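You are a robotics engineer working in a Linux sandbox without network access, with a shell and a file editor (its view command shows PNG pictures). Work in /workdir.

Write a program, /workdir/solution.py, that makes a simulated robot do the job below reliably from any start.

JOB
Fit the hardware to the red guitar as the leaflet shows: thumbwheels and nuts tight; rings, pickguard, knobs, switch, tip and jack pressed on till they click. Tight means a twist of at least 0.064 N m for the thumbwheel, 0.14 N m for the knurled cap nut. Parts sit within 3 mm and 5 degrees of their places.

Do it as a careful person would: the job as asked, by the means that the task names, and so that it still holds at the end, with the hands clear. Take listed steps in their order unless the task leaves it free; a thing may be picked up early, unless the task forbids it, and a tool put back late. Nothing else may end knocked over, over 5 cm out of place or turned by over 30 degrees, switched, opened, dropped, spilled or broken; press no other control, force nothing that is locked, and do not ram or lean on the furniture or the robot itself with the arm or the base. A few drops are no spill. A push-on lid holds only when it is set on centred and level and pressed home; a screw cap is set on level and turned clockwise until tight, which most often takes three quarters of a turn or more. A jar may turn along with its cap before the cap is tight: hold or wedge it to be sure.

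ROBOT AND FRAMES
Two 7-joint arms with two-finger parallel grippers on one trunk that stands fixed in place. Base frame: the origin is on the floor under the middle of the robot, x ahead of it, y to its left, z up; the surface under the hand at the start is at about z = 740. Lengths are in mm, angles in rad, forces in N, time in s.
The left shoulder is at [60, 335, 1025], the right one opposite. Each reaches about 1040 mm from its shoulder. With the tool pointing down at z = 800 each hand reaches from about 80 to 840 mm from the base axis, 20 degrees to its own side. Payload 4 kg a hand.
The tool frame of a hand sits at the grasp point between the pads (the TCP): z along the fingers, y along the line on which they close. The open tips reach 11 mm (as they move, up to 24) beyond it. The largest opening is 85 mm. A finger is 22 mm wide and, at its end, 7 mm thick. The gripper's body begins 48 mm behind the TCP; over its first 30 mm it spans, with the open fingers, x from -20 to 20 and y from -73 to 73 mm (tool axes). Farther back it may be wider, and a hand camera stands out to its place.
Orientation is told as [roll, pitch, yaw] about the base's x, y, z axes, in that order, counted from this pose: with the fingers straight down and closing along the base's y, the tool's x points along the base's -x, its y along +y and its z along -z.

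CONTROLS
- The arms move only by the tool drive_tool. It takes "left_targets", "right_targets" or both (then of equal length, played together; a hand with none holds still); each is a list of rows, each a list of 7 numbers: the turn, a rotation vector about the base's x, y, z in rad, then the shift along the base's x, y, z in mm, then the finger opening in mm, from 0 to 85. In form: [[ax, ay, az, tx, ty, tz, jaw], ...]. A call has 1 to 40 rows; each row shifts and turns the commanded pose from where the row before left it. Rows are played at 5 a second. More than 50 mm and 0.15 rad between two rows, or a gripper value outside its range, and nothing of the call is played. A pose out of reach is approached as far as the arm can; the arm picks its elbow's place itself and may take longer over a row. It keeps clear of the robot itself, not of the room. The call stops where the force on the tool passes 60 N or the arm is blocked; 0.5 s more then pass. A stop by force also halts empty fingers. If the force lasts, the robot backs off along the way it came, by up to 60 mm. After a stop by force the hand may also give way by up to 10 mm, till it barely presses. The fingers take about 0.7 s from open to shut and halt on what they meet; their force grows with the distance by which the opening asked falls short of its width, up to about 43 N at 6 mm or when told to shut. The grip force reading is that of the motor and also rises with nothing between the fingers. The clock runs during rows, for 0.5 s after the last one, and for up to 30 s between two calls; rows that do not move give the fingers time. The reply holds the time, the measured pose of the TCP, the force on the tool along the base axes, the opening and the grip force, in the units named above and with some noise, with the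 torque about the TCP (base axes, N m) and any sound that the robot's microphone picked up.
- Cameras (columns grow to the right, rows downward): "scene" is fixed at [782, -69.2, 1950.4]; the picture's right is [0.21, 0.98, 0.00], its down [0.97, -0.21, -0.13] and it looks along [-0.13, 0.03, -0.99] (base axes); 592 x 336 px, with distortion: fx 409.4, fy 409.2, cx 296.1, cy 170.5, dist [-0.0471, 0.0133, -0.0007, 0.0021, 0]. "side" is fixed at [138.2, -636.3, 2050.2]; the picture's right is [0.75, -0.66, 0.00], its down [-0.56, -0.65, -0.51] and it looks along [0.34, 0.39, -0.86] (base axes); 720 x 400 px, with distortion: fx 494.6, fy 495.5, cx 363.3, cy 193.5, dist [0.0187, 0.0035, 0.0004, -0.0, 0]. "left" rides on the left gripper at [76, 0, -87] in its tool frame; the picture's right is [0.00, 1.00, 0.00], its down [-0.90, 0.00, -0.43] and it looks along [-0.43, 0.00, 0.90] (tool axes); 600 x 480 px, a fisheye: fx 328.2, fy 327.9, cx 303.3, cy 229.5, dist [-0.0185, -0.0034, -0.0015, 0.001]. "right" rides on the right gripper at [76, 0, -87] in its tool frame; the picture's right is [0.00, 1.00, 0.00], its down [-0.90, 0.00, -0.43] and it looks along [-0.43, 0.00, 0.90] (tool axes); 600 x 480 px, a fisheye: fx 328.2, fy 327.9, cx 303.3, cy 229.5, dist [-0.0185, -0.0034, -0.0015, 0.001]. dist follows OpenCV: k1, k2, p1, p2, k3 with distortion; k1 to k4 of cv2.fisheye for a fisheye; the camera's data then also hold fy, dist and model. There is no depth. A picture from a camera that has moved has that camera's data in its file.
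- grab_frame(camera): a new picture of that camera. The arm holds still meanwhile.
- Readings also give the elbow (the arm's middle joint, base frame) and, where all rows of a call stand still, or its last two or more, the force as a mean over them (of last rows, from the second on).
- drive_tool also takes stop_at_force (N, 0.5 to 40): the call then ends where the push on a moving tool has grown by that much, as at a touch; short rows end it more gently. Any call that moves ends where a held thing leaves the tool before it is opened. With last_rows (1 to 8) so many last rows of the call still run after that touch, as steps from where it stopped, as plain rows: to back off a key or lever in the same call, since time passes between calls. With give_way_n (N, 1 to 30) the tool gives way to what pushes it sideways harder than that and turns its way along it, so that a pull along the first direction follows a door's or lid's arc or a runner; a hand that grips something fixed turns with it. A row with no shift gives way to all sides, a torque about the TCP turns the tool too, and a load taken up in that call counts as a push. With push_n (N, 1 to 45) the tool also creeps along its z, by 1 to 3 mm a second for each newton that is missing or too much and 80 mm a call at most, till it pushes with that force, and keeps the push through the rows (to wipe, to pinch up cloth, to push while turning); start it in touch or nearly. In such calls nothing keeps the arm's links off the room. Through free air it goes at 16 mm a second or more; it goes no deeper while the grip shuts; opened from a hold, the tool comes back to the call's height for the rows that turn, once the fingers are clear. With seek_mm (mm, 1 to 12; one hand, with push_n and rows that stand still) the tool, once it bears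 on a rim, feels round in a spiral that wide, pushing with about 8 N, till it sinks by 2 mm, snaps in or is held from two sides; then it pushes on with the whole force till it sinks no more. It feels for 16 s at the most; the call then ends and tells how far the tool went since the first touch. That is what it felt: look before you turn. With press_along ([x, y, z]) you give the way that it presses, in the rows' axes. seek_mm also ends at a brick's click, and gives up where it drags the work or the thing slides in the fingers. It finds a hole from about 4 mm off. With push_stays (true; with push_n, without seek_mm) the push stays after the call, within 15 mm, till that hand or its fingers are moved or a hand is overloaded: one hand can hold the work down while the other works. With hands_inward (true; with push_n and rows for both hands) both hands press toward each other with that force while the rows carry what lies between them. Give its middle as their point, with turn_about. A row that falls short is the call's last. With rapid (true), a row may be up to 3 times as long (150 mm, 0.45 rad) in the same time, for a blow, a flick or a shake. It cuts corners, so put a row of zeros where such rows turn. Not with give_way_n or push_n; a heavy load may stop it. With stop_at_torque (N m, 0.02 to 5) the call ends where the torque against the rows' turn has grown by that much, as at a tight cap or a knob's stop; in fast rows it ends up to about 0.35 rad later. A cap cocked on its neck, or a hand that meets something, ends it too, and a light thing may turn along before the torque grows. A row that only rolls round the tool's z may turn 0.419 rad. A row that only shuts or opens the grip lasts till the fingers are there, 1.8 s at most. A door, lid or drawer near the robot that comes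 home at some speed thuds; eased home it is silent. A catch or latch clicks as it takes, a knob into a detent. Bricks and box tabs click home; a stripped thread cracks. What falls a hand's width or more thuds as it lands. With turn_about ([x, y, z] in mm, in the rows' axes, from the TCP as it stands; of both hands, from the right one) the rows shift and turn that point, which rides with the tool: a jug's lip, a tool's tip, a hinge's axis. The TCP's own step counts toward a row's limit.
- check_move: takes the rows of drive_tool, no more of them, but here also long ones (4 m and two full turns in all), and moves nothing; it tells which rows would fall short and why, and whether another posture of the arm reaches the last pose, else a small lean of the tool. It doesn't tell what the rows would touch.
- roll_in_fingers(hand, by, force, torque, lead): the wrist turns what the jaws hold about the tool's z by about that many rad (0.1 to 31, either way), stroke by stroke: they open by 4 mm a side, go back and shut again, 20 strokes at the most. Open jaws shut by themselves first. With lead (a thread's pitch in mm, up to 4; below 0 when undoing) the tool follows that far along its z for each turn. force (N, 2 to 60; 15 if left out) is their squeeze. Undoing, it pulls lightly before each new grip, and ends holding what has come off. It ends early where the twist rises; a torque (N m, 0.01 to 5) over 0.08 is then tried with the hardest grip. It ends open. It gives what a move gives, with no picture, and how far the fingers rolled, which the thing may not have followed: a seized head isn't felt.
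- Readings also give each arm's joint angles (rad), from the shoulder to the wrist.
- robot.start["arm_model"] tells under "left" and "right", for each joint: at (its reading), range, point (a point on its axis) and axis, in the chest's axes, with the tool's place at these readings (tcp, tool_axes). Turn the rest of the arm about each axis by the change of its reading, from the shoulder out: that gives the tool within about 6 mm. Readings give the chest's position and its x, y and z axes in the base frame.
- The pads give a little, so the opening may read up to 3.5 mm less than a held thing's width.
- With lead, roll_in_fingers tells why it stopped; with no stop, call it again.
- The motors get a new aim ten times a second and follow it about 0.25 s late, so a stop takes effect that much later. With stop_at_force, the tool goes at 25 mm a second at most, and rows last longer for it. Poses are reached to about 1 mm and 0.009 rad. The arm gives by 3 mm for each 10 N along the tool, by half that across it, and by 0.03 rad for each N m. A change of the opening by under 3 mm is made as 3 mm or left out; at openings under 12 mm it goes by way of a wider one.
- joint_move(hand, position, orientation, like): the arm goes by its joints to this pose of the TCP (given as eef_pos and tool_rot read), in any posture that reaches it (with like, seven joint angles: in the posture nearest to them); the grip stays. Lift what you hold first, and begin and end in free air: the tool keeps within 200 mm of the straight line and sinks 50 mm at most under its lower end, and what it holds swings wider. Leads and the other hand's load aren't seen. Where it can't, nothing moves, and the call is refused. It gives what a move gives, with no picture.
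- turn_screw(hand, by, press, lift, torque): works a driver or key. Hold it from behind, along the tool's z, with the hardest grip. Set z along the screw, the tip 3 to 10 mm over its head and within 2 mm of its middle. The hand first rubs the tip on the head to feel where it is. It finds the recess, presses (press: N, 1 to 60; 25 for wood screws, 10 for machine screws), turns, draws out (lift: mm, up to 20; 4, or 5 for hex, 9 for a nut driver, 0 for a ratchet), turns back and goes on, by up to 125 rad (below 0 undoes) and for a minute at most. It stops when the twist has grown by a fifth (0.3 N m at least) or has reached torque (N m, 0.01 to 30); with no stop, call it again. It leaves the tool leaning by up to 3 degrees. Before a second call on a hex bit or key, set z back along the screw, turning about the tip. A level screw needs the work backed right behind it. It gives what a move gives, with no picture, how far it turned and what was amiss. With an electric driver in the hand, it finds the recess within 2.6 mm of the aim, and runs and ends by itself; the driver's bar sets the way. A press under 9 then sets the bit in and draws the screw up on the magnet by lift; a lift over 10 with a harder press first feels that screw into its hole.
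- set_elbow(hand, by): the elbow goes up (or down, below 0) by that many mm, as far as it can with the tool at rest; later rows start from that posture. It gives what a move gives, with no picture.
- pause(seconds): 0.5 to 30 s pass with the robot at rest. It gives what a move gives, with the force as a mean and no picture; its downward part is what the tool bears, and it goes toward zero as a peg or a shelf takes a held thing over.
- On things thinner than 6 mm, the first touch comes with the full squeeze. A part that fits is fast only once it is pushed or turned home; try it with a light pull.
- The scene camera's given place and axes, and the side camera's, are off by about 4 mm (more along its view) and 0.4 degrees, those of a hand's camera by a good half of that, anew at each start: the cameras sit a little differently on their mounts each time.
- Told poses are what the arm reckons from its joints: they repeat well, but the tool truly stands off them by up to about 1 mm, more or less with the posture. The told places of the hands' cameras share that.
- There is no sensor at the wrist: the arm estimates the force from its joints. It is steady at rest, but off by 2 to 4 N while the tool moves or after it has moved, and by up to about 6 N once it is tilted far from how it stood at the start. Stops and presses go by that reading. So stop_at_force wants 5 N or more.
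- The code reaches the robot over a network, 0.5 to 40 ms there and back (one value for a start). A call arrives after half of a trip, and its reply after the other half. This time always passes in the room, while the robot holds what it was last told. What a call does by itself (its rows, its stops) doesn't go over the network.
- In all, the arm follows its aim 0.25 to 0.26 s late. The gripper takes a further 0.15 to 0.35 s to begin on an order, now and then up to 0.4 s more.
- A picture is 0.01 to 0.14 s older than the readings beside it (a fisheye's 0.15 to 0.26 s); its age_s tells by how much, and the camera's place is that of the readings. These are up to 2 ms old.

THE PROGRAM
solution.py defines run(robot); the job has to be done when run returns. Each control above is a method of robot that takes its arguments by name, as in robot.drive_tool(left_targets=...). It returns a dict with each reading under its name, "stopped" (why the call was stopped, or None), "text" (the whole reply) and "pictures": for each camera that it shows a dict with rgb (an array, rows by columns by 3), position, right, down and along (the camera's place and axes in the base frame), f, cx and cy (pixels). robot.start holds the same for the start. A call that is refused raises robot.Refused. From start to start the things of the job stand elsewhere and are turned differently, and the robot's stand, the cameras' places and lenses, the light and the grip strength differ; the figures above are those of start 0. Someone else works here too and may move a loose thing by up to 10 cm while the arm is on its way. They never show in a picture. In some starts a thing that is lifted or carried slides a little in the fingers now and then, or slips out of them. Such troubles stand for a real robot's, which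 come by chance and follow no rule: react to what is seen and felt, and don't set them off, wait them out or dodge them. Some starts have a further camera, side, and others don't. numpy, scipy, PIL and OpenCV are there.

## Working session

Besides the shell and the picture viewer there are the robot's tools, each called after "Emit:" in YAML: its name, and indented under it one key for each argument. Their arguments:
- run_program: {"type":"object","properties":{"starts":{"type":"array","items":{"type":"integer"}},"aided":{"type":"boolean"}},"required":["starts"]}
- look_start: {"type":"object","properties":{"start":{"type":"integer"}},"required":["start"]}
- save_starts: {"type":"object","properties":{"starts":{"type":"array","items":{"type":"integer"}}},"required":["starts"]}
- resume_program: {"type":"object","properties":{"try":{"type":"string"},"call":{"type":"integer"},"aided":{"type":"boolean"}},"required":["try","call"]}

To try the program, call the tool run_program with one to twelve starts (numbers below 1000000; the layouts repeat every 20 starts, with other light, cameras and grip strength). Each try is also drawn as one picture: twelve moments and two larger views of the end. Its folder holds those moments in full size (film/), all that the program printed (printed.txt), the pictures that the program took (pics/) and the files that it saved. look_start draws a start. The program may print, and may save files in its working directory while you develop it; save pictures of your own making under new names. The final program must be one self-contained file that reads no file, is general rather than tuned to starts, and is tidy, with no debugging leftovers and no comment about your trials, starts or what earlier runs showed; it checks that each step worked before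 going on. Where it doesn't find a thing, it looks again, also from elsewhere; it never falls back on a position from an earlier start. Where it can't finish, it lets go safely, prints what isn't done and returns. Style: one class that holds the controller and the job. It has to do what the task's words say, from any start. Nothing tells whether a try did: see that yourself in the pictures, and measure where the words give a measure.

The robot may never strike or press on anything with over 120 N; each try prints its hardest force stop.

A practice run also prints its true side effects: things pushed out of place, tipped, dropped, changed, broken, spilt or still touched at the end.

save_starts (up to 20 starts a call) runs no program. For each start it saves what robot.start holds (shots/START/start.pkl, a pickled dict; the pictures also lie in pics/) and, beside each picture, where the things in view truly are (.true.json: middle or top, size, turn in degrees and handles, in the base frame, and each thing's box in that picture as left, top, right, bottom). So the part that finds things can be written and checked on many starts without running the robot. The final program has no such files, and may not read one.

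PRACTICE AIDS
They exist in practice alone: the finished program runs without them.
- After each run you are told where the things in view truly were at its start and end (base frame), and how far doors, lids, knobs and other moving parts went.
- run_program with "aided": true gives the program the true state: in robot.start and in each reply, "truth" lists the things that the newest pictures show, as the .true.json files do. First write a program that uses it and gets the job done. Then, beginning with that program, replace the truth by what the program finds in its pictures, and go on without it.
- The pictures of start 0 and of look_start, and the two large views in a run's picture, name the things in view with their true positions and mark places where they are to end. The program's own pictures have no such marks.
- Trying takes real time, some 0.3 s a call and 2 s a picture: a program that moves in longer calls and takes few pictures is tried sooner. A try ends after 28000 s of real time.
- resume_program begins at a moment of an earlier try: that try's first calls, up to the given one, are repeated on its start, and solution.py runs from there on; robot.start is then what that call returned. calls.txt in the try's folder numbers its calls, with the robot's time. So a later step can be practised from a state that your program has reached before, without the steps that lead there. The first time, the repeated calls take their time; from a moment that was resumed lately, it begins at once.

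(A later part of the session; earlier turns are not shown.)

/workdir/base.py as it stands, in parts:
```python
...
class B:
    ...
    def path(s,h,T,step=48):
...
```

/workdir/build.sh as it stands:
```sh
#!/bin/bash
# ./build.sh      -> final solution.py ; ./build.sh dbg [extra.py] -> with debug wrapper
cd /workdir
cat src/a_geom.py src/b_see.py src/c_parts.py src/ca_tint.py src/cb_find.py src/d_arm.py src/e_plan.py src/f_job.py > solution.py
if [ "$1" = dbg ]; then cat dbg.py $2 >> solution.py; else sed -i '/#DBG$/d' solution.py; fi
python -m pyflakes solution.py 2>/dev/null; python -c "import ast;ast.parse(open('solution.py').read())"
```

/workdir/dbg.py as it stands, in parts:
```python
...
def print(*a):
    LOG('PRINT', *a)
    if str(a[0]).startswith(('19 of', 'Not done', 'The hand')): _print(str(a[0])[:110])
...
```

View /workdir/v/a.png

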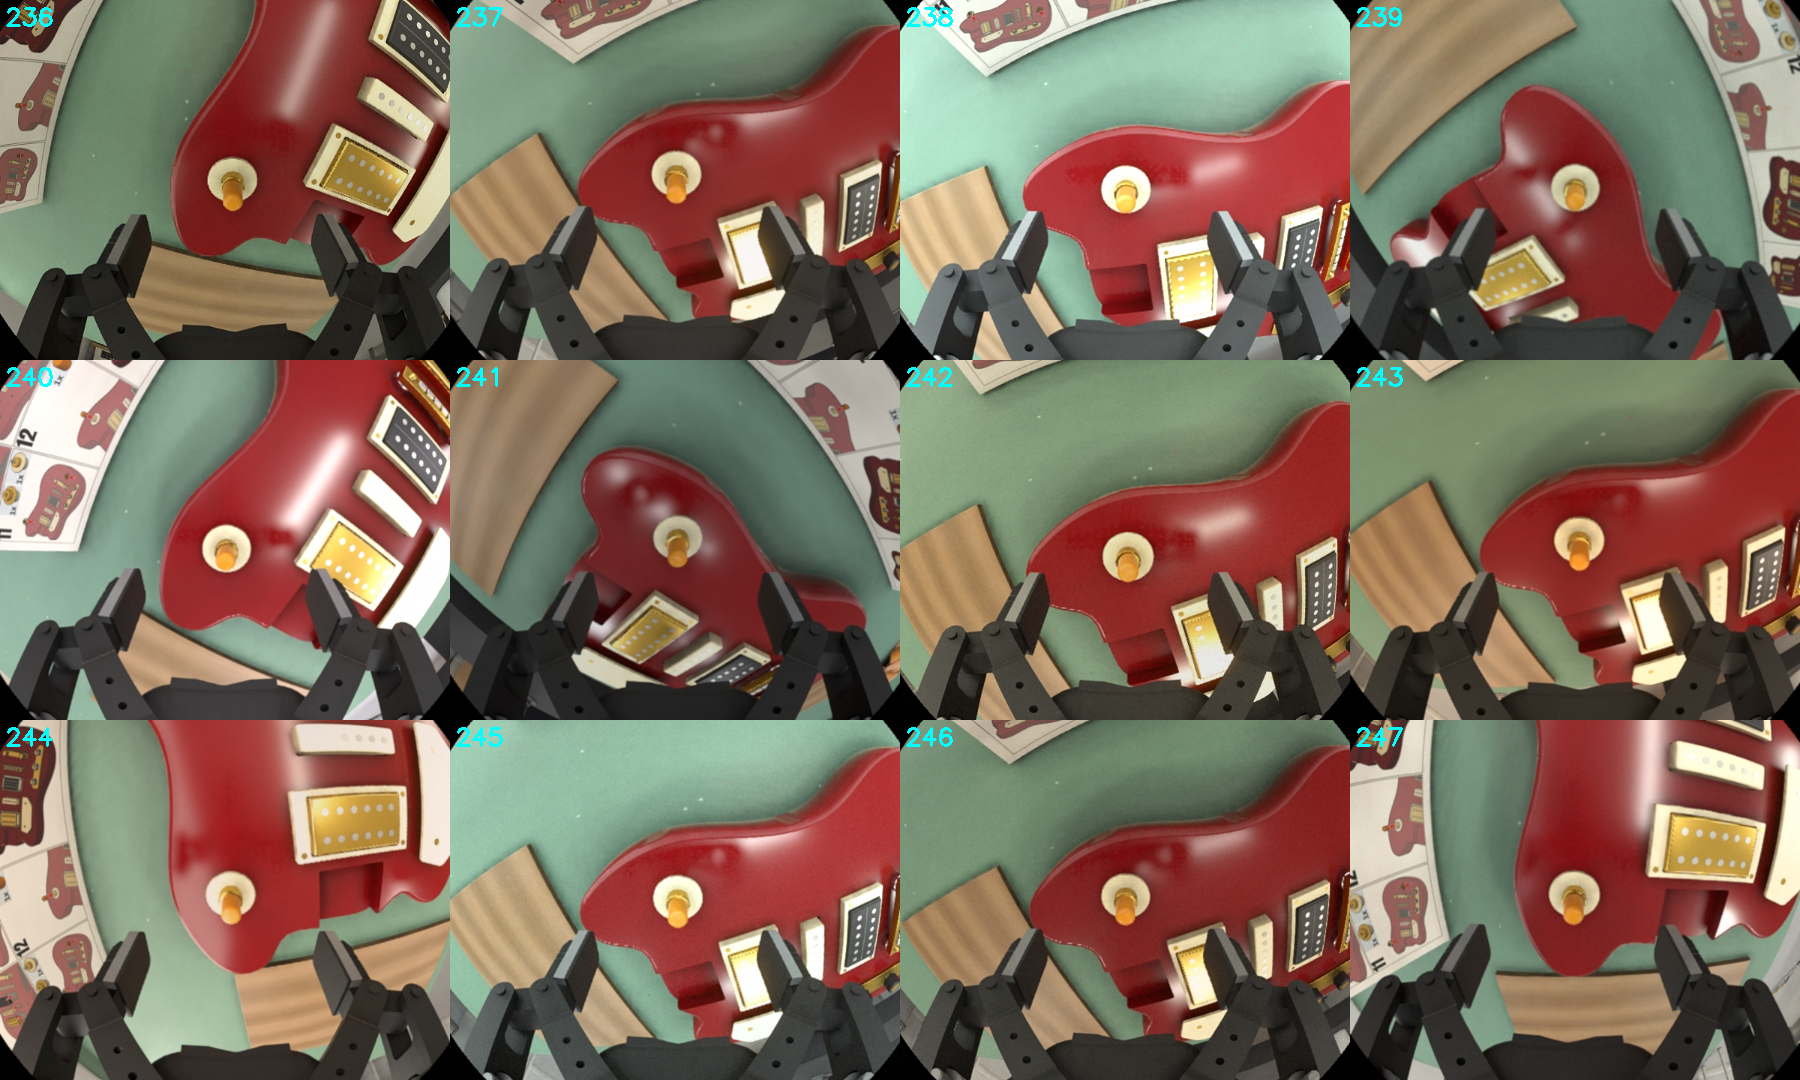

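View /workdir/runs/046_start243/film.png

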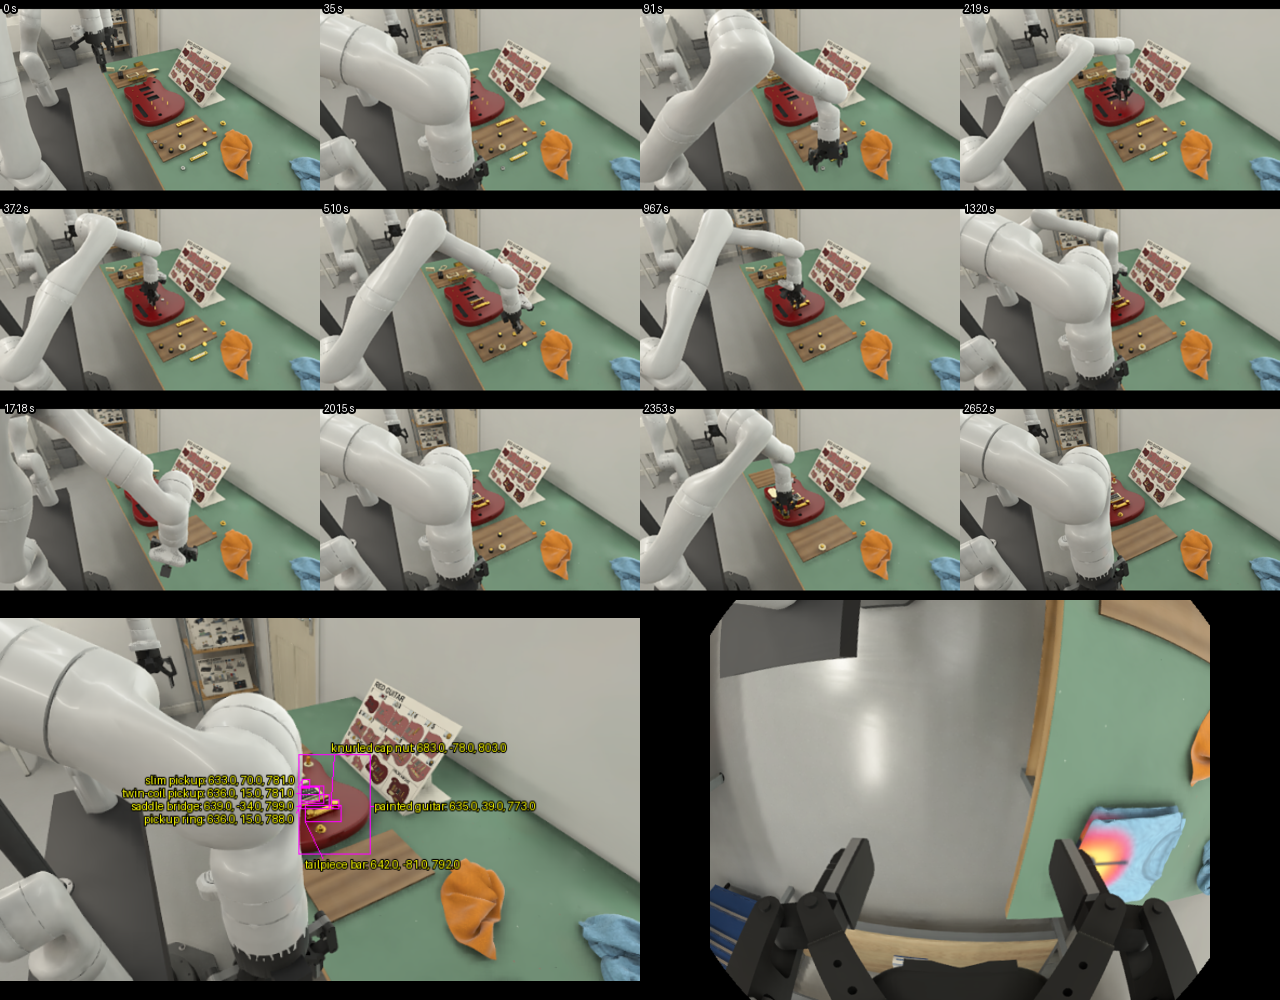

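```bash
cd /workdir && ls -la solution.py && wc -l solution.py && python -c "import ast;t=ast.parse(open('solution.py').read());print([ (type(n).__name__, getattr(n,'name','')) for n in t.body if isinstance(n,(ast.ClassDef,ast.FunctionDef))])" && grep -nE "DBG|truth|open\(|imwrite|imread|pickle" solution.py | head; ls; ls v | tail -20; find . -maxdepth 3 -name "solution.py" -newer build.sh | head
```

```text
-rw-r--r-- 1 agent agent 112023 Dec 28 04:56 solution.py
2162 solution.py
[('FunctionDef', 'turn'), ('FunctionDef', 'turn_of'), ('FunctionDef', 'frame'), ('FunctionDef', 'level'), ('FunctionDef', 'inverse'), ('FunctionDef', 'carry'), ('FunctionDef', 'shifted'), ('FunctionDef', 'length'), ('FunctionDef', 'farthest'), ('FunctionDef', 'unit'), ('FunctionDef', 'wrap'), ('FunctionDef', 'yaw_of'), ('FunctionDef', 'tilt_of'), ('FunctionDef', 'tool'), ('FunctionDef', 'least_turn'), ('FunctionDef', 'circle'), ('FunctionDef', 'rounded'), ('FunctionDef', 'oblong'), ('FunctionDef', 'prism'), ('FunctionDef', 'hull_of'), ('FunctionDef', 'along_outline'), ('FunctionDef', 'edge_points'), ('FunctionDef', 'moved_edges'), ('FunctionDef', 'model'), ('FunctionDef', 'bounded'), ('FunctionDef', 'joined'), ('FunctionDef', 'above'), ('FunctionDef', 'span'), ('FunctionDef', 'cast'), ('FunctionDef', 'project'), ('FunctionDef', 'rays_of'), ('FunctionDef', 'sample'), ('FunctionDef', 'make_view'), ('FunctionDef', 'place_view'), ('FunctionDef', 'visible_edges'), ('FunctionDef', 'seek_edges'), ('FunctionDef', 'fit'), ('FunctionDef', 'disc'), ('FunctionDef', 'dot'), ('FunctionDef', 'pickup_model'), ('FunctionDef', 'bores'), ('FunctionDef', 'grip'), ('FunctionDef', 'kind'), ('FunctionDef', 'fitting'), ('FunctionDef', 'step'), ('FunctionDef', 'guitar_model'), ('FunctionDef', 'fingertip'), ('FunctionDef',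 'pads'), ('FunctionDef', 'linkage'), ('FunctionDef', 'gripper_shade'), ('FunctionDef', 'camera_mount'), ('FunctionDef', 'tint_table'), ('FunctionDef', 'read_tints'), ('FunctionDef', 'tints_at'), ('FunctionDef', 'suit'), ('FunctionDef', 'middle_of'), ('FunctionDef', 'holds'), ('FunctionDef', 'turned_over'), ('FunctionDef', 'grid'), ('FunctionDef', 'fill'), ('FunctionDef', 'look_up'), ('FunctionDef', 'chart'), ('FunctionDef', 'correlate'), ('FunctionDef', 'find_guitar'), ('FunctionDef', 'best_views'), ('FunctionDef', 'blobs'), ('FunctionDef', 'round_patch'), ('FunctionDef', 'opened'), ('FunctionDef', 'find_boards'), ('FunctionDef', 'from_above'), ('FunctionDef', 'pattern'), ('FunctionDef', 'guesses'), ('FunctionDef', 'likeness'), ('FunctionDef', 'find_ground'), ('FunctionDef', 'leaflet_rise'), ('FunctionDef', 'rests'), ('FunctionDef', 'edge_shares'), ('FunctionDef', 'bore_odds'), ('FunctionDef', 'close_to'), ('FunctionDef', 'examine'), ('FunctionDef', 'surest_first'), ('FunctionDef', 'polished'), ('FunctionDef', 'variants'), ('FunctionDef', 'every_way'), ('FunctionDef', 'settled'), ('FunctionDef', 'explained'), ('FunctionDef', 'shadow'), ('FunctionDef', 'find_parts'), ('FunctionDef', 'shoulder'), ('FunctionDef', 'lean_and_spin'), ('FunctionDef', 'posture'), ('FunctionDef', 'strain'), ('FunctionDef', 'way_between'), ('FunctionDef', 'scene_of'), ('FunctionDef', 'cramped'), ('FunctionDef', 'stamp'), ('FunctionDef', 'hand_points'), ('FunctionDef', 'placed'), ('FunctionDef', 'room'), ('FunctionDef', 'hand_room'), ('FunctionDef', 'orientations'), ('FunctionDef', 'moved_to'), ('FunctionDef', 'all_round'), ('FunctionDef', 'squeezed'), ('FunctionDef', 'closing_yaws'), ('FunctionDef', 'seatings'), ('FunctionDef', 'plan_fitting'), ('FunctionDef', 'tightness'), ('FunctionDef', 'slant_cost'),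 ('FunctionDef', 'grasps'), ('FunctionDef', 'plan_moves'), ('FunctionDef', 'laid_down'), ('FunctionDef', 'toppled'), ('FunctionDef', 'spots'), ('FunctionDef', 'best_fitting'), ('FunctionDef', 'plan_staging'), ('FunctionDef', 'leads_on'), ('FunctionDef', 'drag_shifts'), ('FunctionDef', 'plan_drag'), ('FunctionDef', 'within_reach'), ('FunctionDef', 'plan_route'), ('FunctionDef', 'plan_view'), ('ClassDef', 'GuitarJob'), ('FunctionDef', 'run')]
base.py
both.sh
build.sh
cal1.py
cal2.py
cal3.py
cal4.py
cal5.py
cal6.py
cam.py
corr13.pkl
cs1.py
cs2.py
dbg.py
dev.py
ed.py
ims.py
lg.sh
m1.py
m2.py
m3.py
m4.py
m5.py
m6.py
m7.py
m8.py
mont.py
o1.py
o10.py
o11.py
o12.py
o2.py
o3.py
o4.py
o5.py
o6.py
o7.py
o8.py
o9.py
p1.py
pics
pl.py
prep.py
q1.py
q2.py
r1.py
r10.py
r11.py
r12.py
r13.py
r2.py
r3.py
r4.py
r5.py
r6.py
r7.py
r8.py
r9.py
runs
s1.py
sheet.py
shots
sm.sh
solution.py
src
start0
t1.py
t2.py
t3.py
u1.py
u10.py
u11.py
u12.py
u13.py
u2.py
u3.py
u4.py
u5.py
u6.py
u7.py
u8.py
u9.py
v
w1.py
w2.py
w2.sh
w3.py
w4.py
w5.py
w6.py
x1.py
x2.py
x3.py
x4.py
x5.py
x6.py
x7.py
survey22.pkl
survey23.pkl
survey24.pkl
survey25.pkl
survey26.pkl
survey27.pkl
survey28.pkl
survey29.pkl
survey30.pkl
survey31.pkl
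survey32.pkl
survey33.pkl
survey34.pkl
survey35.pkl
survey36.pkl
survey37.pkl
survey38.pkl
survey39.pkl
u5a.txt
u5b.txt
./solution.py
./runs/040_start212/solution.py
./runs/040_start217/solution.py
./runs/041_start216/solution.py
./runs/046_start244/solution.py
./runs/040_start214/solution.py
./runs/040_start218/solution.py
./runs/046_start240/solution.py
./runs/042_start230/solution.py
./runs/044_start1027/solution.py
```

```bash
cd /workdir && cat lg.sh sm.sh m8.py; ls -d */ ; ls tries 2>/dev/null | tail -15
```

```text
#!/bin/bash
# lg.sh run start step [lines]
awk -v s="STEP $3 " 'index($0,"== STEP"){p=index($0,s)>0} p' /workdir/runs/$1_start$2/dbg.txt | cut -c1-${5:-190} | head -${4:-60}
#!/bin/bash
# sm.sh run start : compact trouble summary
grep -E "== STEP|PRINT (The|Not)|DRAG|DROP|Traceback" /workdir/runs/$1_start$2/dbg.txt | awk '/== STEP/{h=$1" STEP "$5" "$6" "$7; next} {if(h){print h; h=""} n=$1; $1="";$2=""; t=$0; if ($3=="DRAG") t=" DRAG"; if(t!=p){print "   " n $0; } p=t}' | grep -v "on purpose" | cut -c1-${3:-130}
import sys,glob,cv2,numpy as np,os
run=sys.argv[1]; ims=[]
for d in sorted(glob.glob('runs/%s_start*'%run)):
    F=sorted((f for f in glob.glob(d+'/pics/*.png')),key=lambda f:int(os.path.basename(f).split('_')[0]))
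    im=cv2.imread(F[-1]); im=cv2.resize(im,(450,360)); cv2.putText(im,d[-3:],(5,25),0,.8,(255,255,0),2); ims.append(im)
while len(ims)%4: ims.append(ims[0]*0)
cv2.imwrite('v/a.png',np.vstack([np.hstack(ims[i:i+4]) for i in range(0,len(ims),4)]))
pics/
runs/
shots/
src/
start0/
v/
```

```bash
cd /workdir && for d in runs/046_start*; do cmp -s solution.py $d/solution.py && echo -n "same " || echo -n "DIFF "; echo "$d: $(tail -1 $d/printed.txt)"; done; ls runs/046_start236; ls runs/046_start236/film; ls runs/046_start236/pics | sort -n | tail -15; for d in runs/046_start*; do echo "== $d"; cat $d/printed.txt | cut -c1-150 | grep -viE "is on|fitted|in place" | head -12; done
```

```text
same runs/046_start236: 19 of 19: the switch tip is fitted
same runs/046_start237: 19 of 19: the switch tip is fitted
same runs/046_start238: 19 of 19: the switch tip is fitted
same runs/046_start239: 19 of 19: the switch tip is fitted
same runs/046_start240: 19 of 19: the switch tip is fitted
same runs/046_start241: 19 of 19: the switch tip is fitted
same runs/046_start242: 19 of 19: the switch tip is fitted
same runs/046_start243: 19 of 19: the switch tip is fitted
same runs/046_start244: 19 of 19: the switch tip is fitted
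same runs/046_start245: 19 of 19: the switch tip is fitted
same runs/046_start246: 19 of 19: the switch tip is fitted
same runs/046_start247: 19 of 19: the switch tip is fitted
calls.txt
film
film.png
pics
printed.txt
solution.py
00_0s.png
01_27s.png
02_80s.png
03_106s.png
04_211s.png
05_355s.png
06_441s.png
07_707s.png
08_948s.png
09_1171s.png
10_1607s.png
11_1757s.png
754_right.png
763_right.json
763_right.png
773_right.json
773_right.png
777_right.json
777_right.png
783_left.json
783_left.png
792_left.json
792_left.png
794_left.json
794_left.png
805_left.json
805_left.png
== runs/046_start236
== runs/046_start237
== runs/046_start238
== runs/046_start239
The twin-coil pickup: it slipped out of the fingers
The pickguard: it is no longer where it was seen
The pickguard: it slipped out of the fingers
== runs/046_start240
The saddle bridge: it slipped out of the fingers
The saddle bridge: it is no longer where it was seen
The twin-coil pickup: it has slid in the fingers
== runs/046_start241
The slim pickup: it does not go onto its seat
The pickguard: the arm stopped in row 2 (left hand): the held thing left the tool; the commanded pose is now the measured one
== runs/046_start242
== runs/046_start243
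The pickguard: the arm stopped in row 4 (left hand): the held thing left the tool; the commanded pose is now the measured one
The pickguard: the fingers did not close on it
The pickguard: it slipped out of the fingers
The pickguard: the hands can't get at it
The pickguard: the hands can't get at it
The pickguard: the hands can't get at it
The pickguard: the hands can't get at it
== runs/046_start244
== runs/046_start245
The thumbwheel: the fingers did not close on it
The switch tip: it has slid in the fingers
== runs/046_start246
The saddle bridge: it slipped out of the fingers
The saddle bridge: it slipped out of the fingers
The twin-coil pickup: it has slid in the fingers
The jack: it slipped out of the fingers
== runs/046_start247
The switch tip: it has slid in the fingers
```

```bash
cd /workdir && python -c "
import cv2,glob
im=cv2.imread('runs/046_start236/film.png');print(im.shape)
im=cv2.imread(sorted(glob.glob('runs/046_start236/film/*'))[-1]);print(im.shape)
"; cat runs/046_start236/printed.txt; grep -nE "grab_frame" runs/046_start236/calls.txt | tail -25 | cut -c1-140
```

```text
(1000, 1280, 3)
(400, 640, 3)
1 of 19: the thumbwheel is fitted
2 of 19: the thumbwheel is fitted
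3 of 19: the saddle bridge is fitted
4 of 19: the tailpiece bar is fitted
5 of 19: the cap nut is fitted
6 of 19: the cap nut is fitted
7 of 19: the covered pickup is fitted
8 of 19: the slim pickup is fitted
9 of 19: the twin-coil pickup is fitted
10 of 19: the pickup ring is fitted
11 of 19: the pickup ring is fitted
12 of 19: the pickguard is fitted
13 of 19: the control plate is fitted
14 of 19: the control knob is fitted
15 of 19: the control knob is fitted
16 of 19: the control knob is fitted
17 of 19: the jack is fitted
18 of 19: the switch is fitted
19 of 19: the switch tip is fitted
608:608 1509.0 s grab_frame
611:611 1514.8 s grab_frame
615:615 1521.6 s grab_frame
619:619 1526.4 s grab_frame
628:628 1539.7 s grab_frame
636:636 1552.7 s grab_frame
640:640 1559.9 s grab_frame
645:645 1568.9 s grab_frame
655:655 1585.0 s grab_frame
657:657 1586.3 s grab_frame
667:667 1602.8 s grab_frame
673:673 1615.6 s grab_frame
677:677 1622.6 s grab_frame
681:681 1630.6 s grab_frame
690:690 1644.4 s grab_frame
698:698 1656.1 s grab_frame
702:702 1663.2 s grab_frame
706:706 1671.7 s grab_frame
715:715 1685.5 s grab_frame
724:724 1701.2 s grab_frame
728:728 1708.3 s grab_frame
734:734 1719.9 s grab_frame
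743:743 1735.1 s grab_frame
745:745 1736.4 s grab_frame
756:756 1753.5 s grab_frame
```

View /workdir/runs/046_start236/film.png

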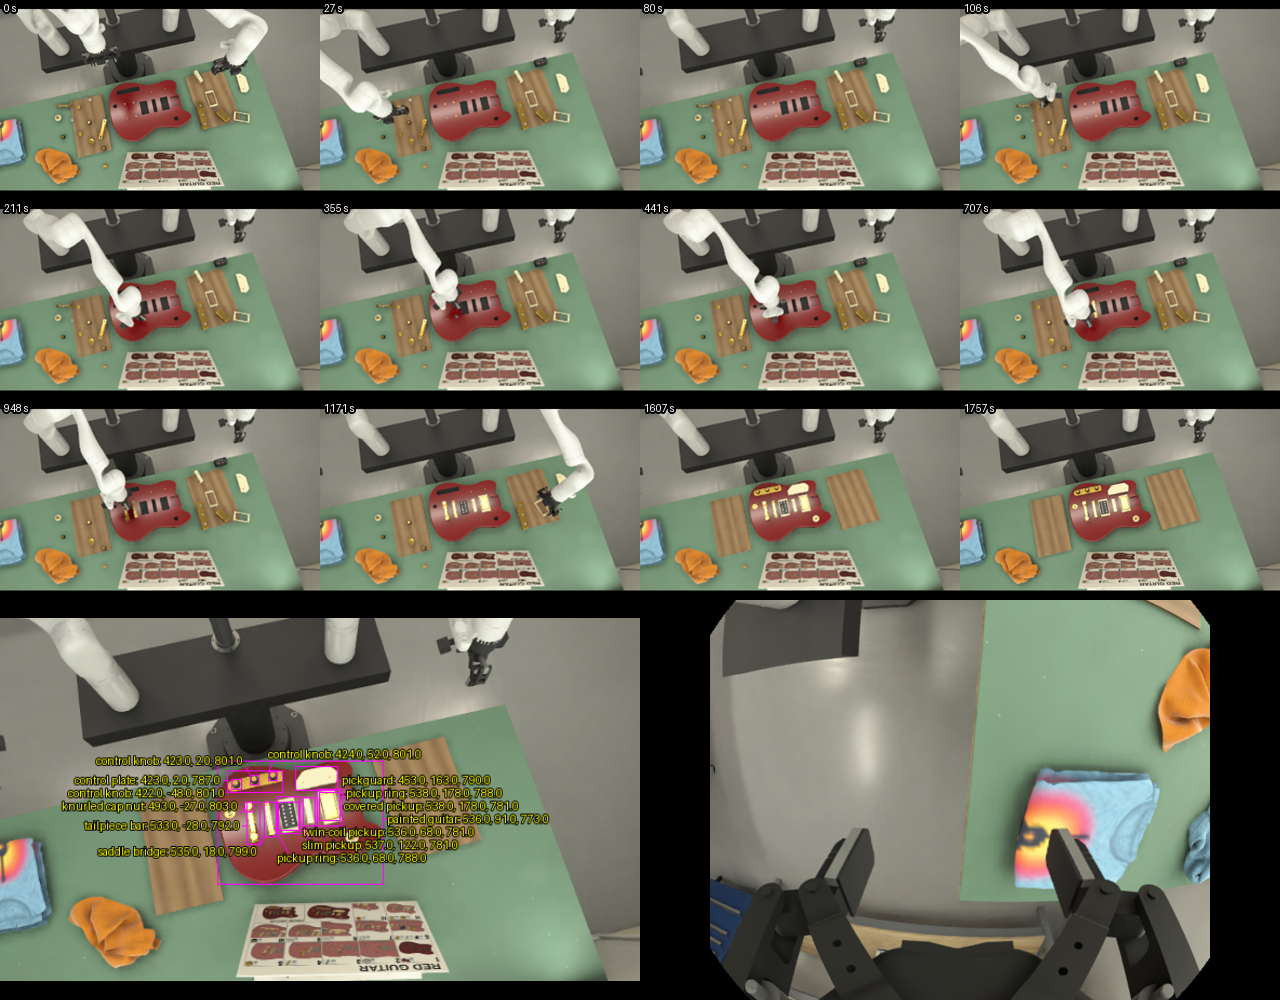

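```bash
cd /workdir && cat > m9.py <<'E'
import glob,cv2,numpy as np
ims=[]
for d in sorted(glob.glob('runs/046_start*')):
    im=cv2.imread(sorted(glob.glob(d+'/film/*'))[-1])
    f=im.astype(int); m=((f[...,2]>1.7*f[...,1])&(f[...,2]>1.7*f[...,0])&(f[...,2]>50)&(abs(f[...,0]-f[...,1])<18)).astype(np.uint8)
    m=cv2.morphologyEx(cv2.morphologyEx(m,cv2.MORPH_OPEN,np.ones((3,3))),cv2.MORPH_CLOSE,np.ones((11,11)))
    n,l,s,c=cv2.connectedComponentsWithStats(m); k=1+np.argmax(s[1:,4]); x,y,w,h=s[k,:4]
    cx,cy=x+w//2,y+h//2
    p=cv2.copyMakeBorder(im,120,120,120,120,0)[cy+120-88:cy+120+88,cx+120-105:cx+120+105]
    p=cv2.resize(p,(480,402),interpolation=cv2.INTER_CUBIC); cv2.putText(p,d[-3:],(5,25),0,.8,(255,255,0),2); ims.append(p)
cv2.imwrite('v/a.png',np.vstack([np.hstack(ims[i:i+4]) for i in range(0,12,4)]))
E
python m9.py
```

```text
(no output)
```

View /workdir/v/a.png

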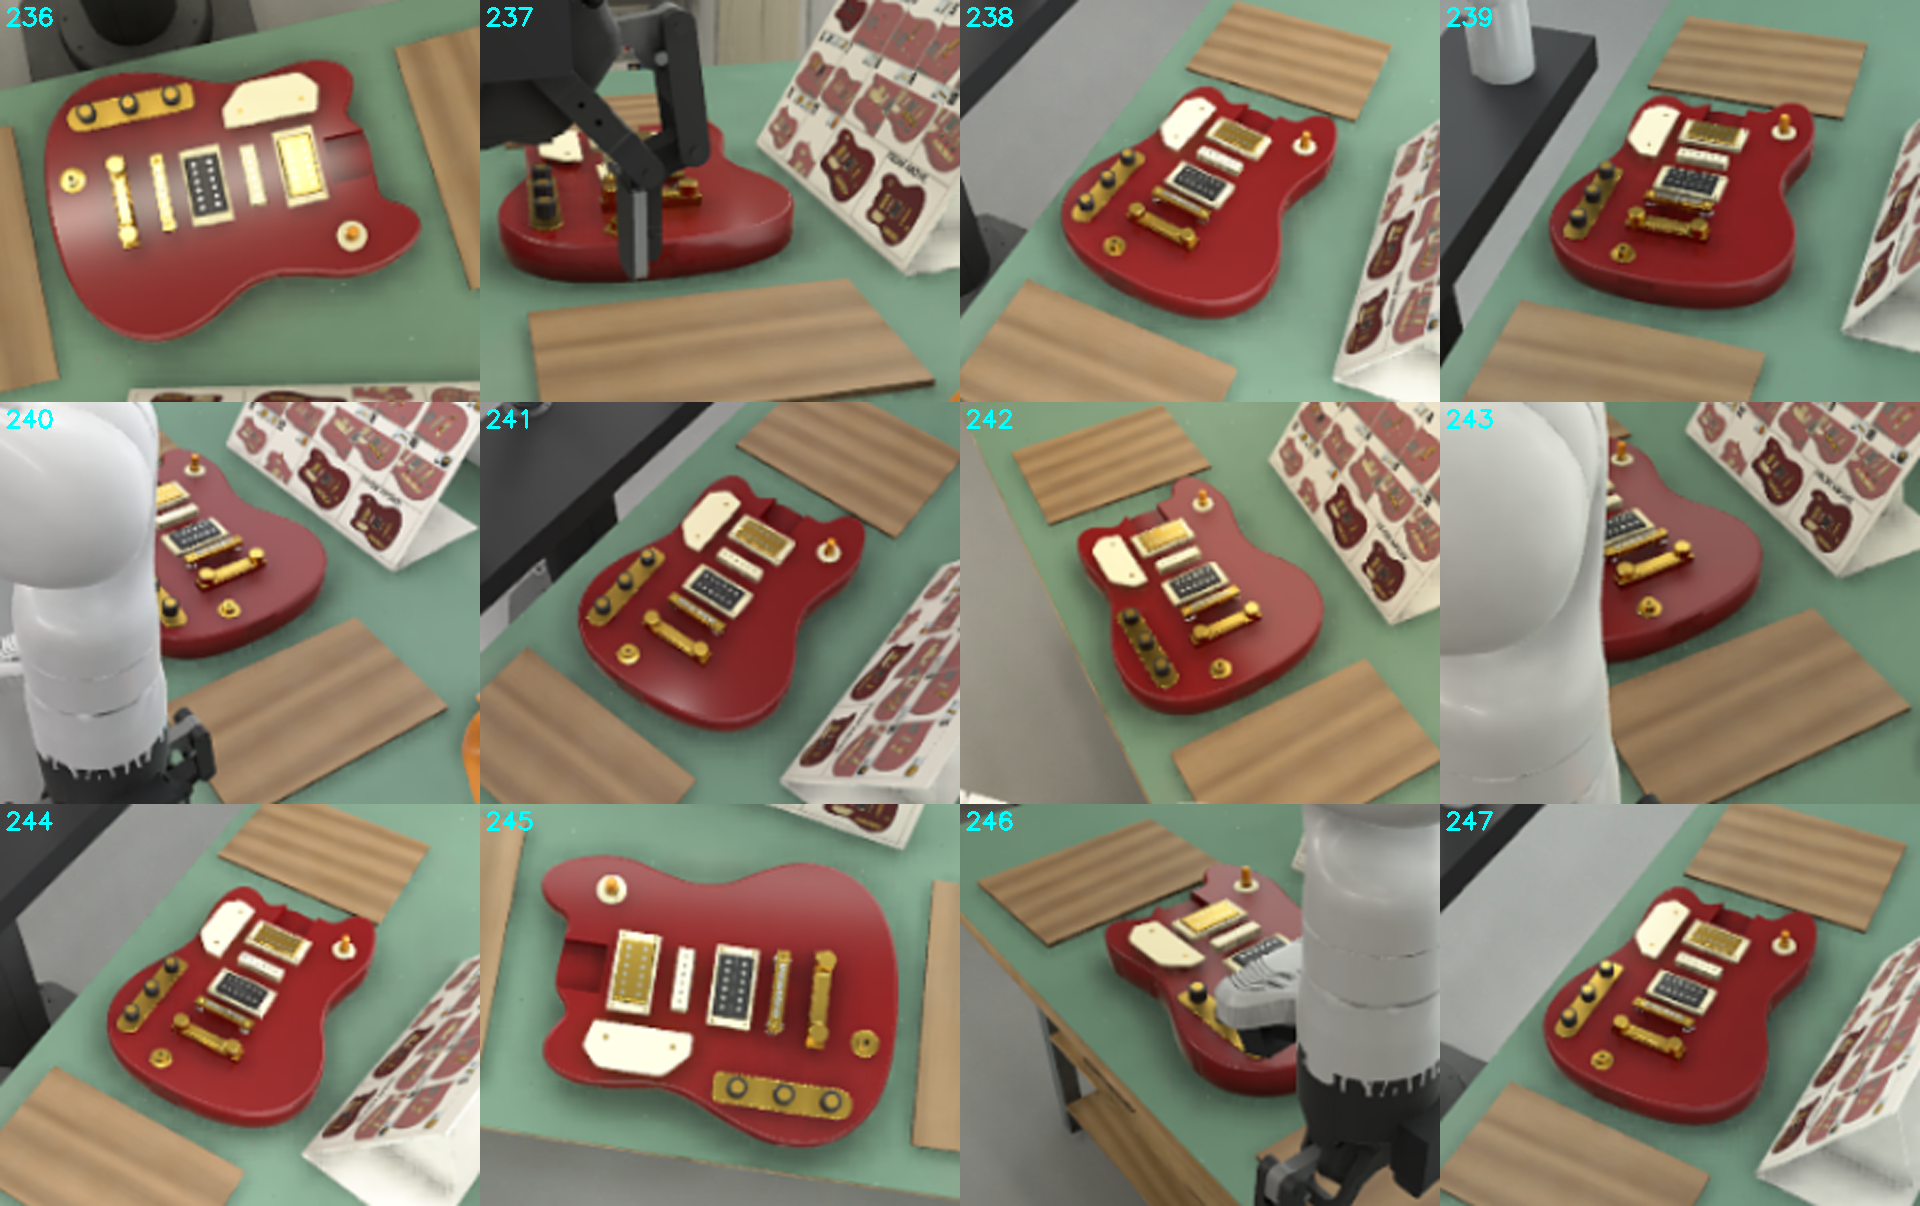

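```bash
cd /workdir && cat > m10.py <<'E'
import glob,cv2,numpy as np,os
rows=[]
for s in (237,246):
    F=sorted(glob.glob('runs/046_start%d/pics/*.png'%s),key=lambda f:int(os.path.basename(f).split('_')[0]))
    F=[f for f in F if 'left' in f or 'right' in f][-16:-6]
    ims=[]
    for f in F:
        im=cv2.resize(cv2.imread(f),(390,312)); cv2.putText(im,'%d %s'%(s,os.path.basename(f)[:-4]),(5,22),0,.6,(255,255,0),2); ims.append(im)
    rows+= [np.hstack(ims[:5]),np.hstack(ims[5:])]
cv2.imwrite('v/a.png',np.vstack(rows))
E
python m10.py
```

```text
(no output)
```

View /workdir/v/a.png

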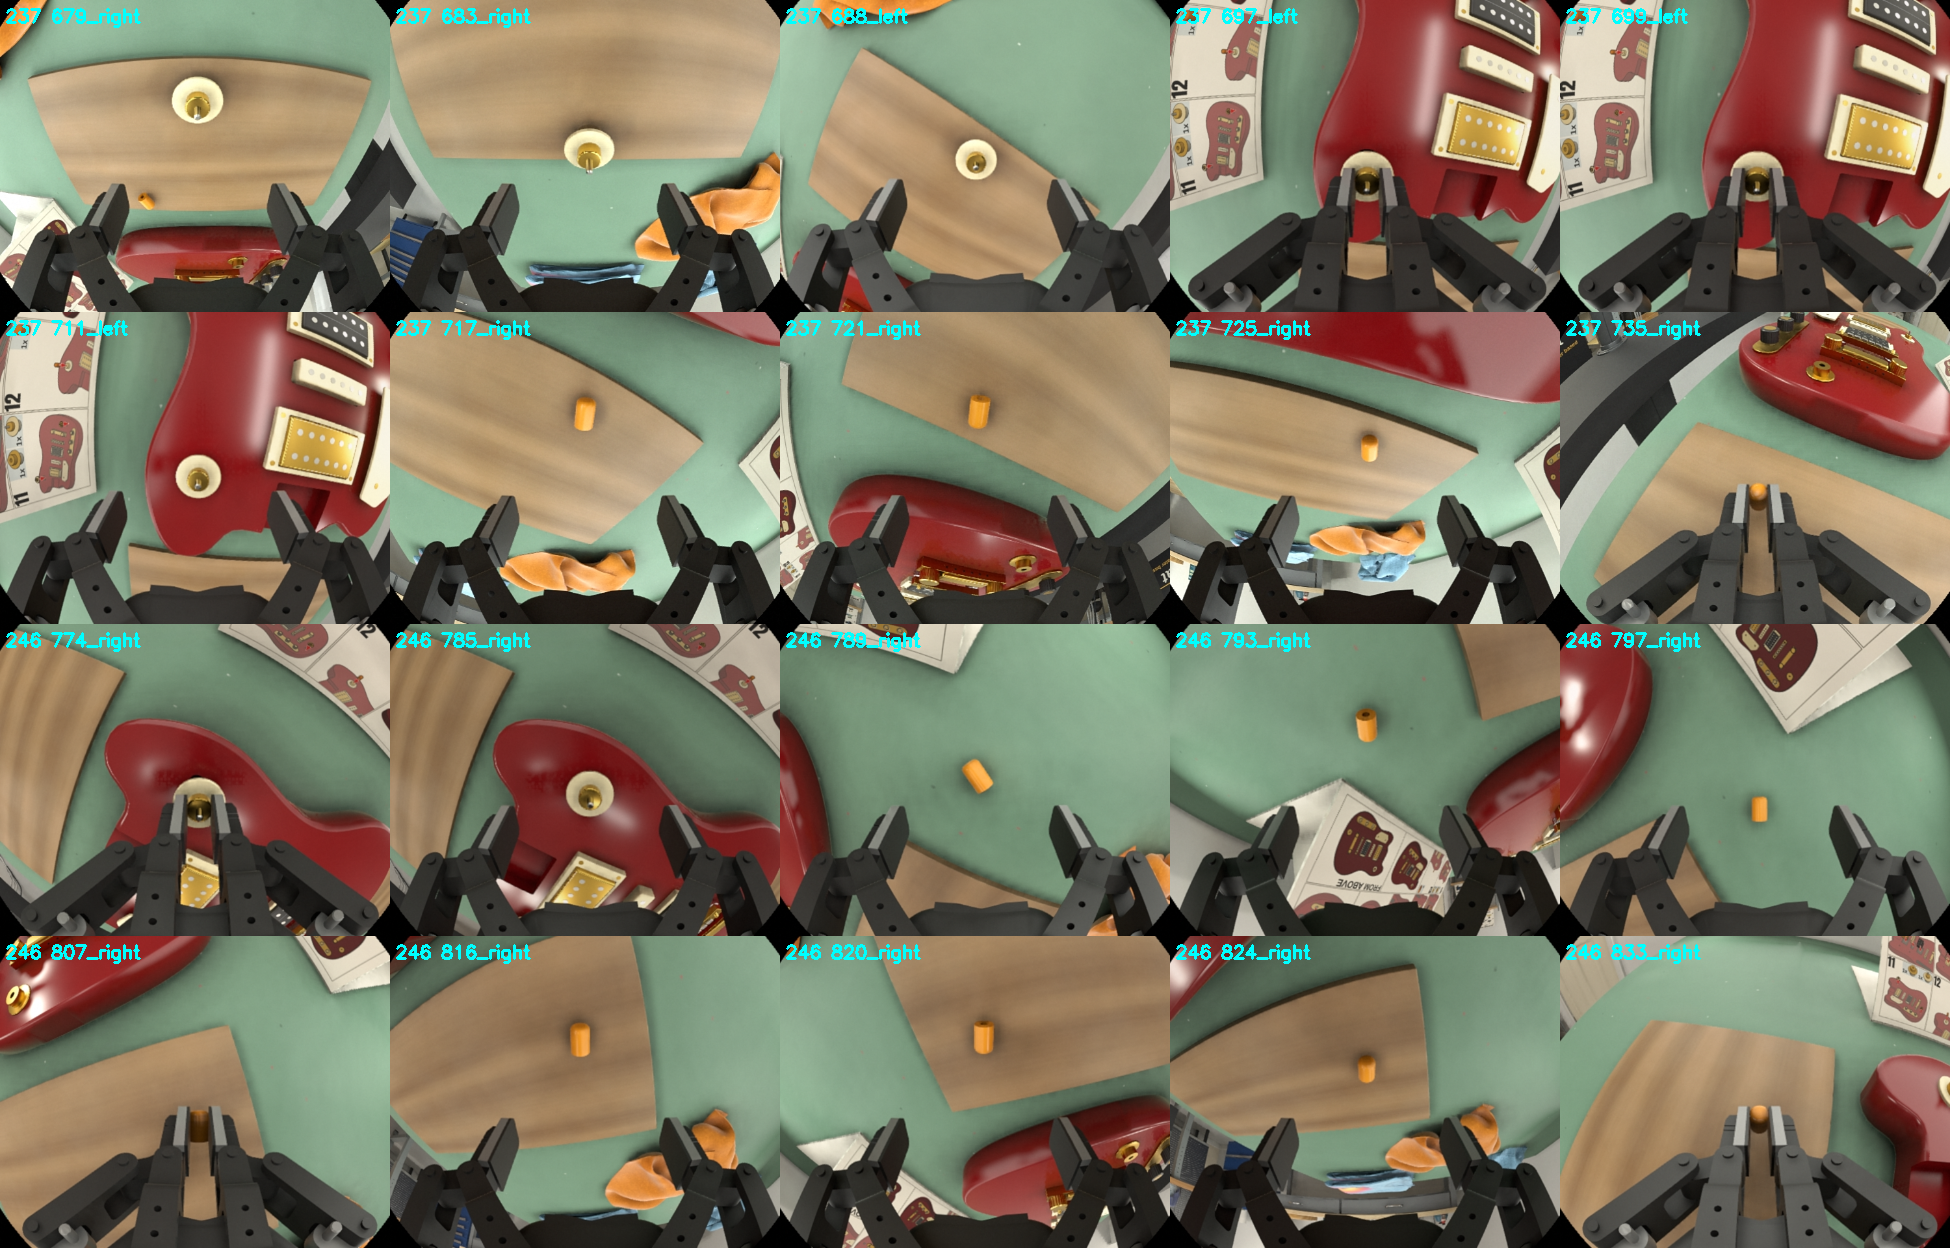

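```bash
cd /workdir && sed -e 's/for s in (237,246)/for s in (246,)/' -e 's/\[-16:-6\]/[-28:-18]/' m10.py > m11.py && python m11.py
```

```text
(no output)
```

View /workdir/v/a.png

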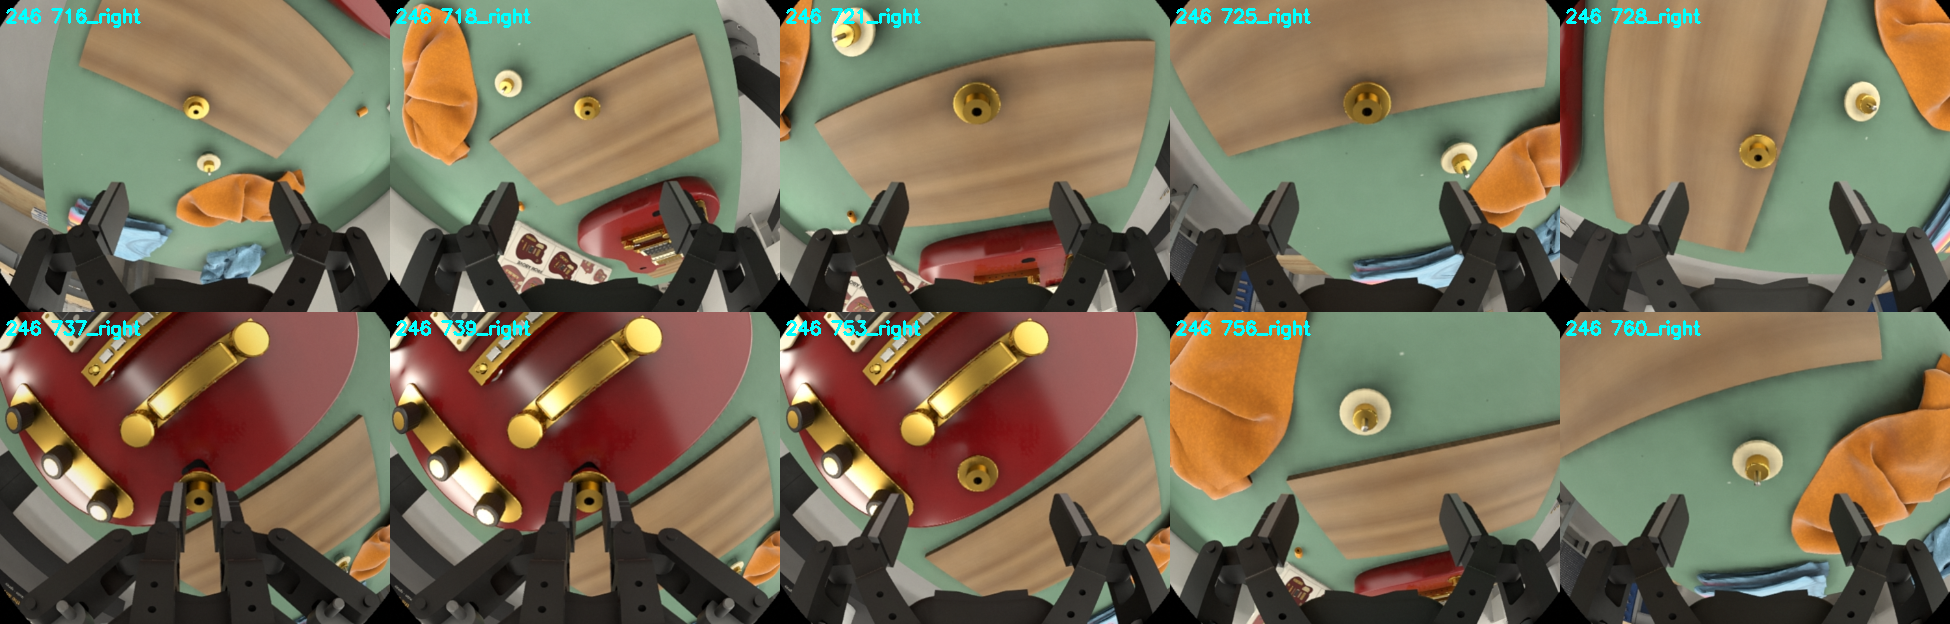

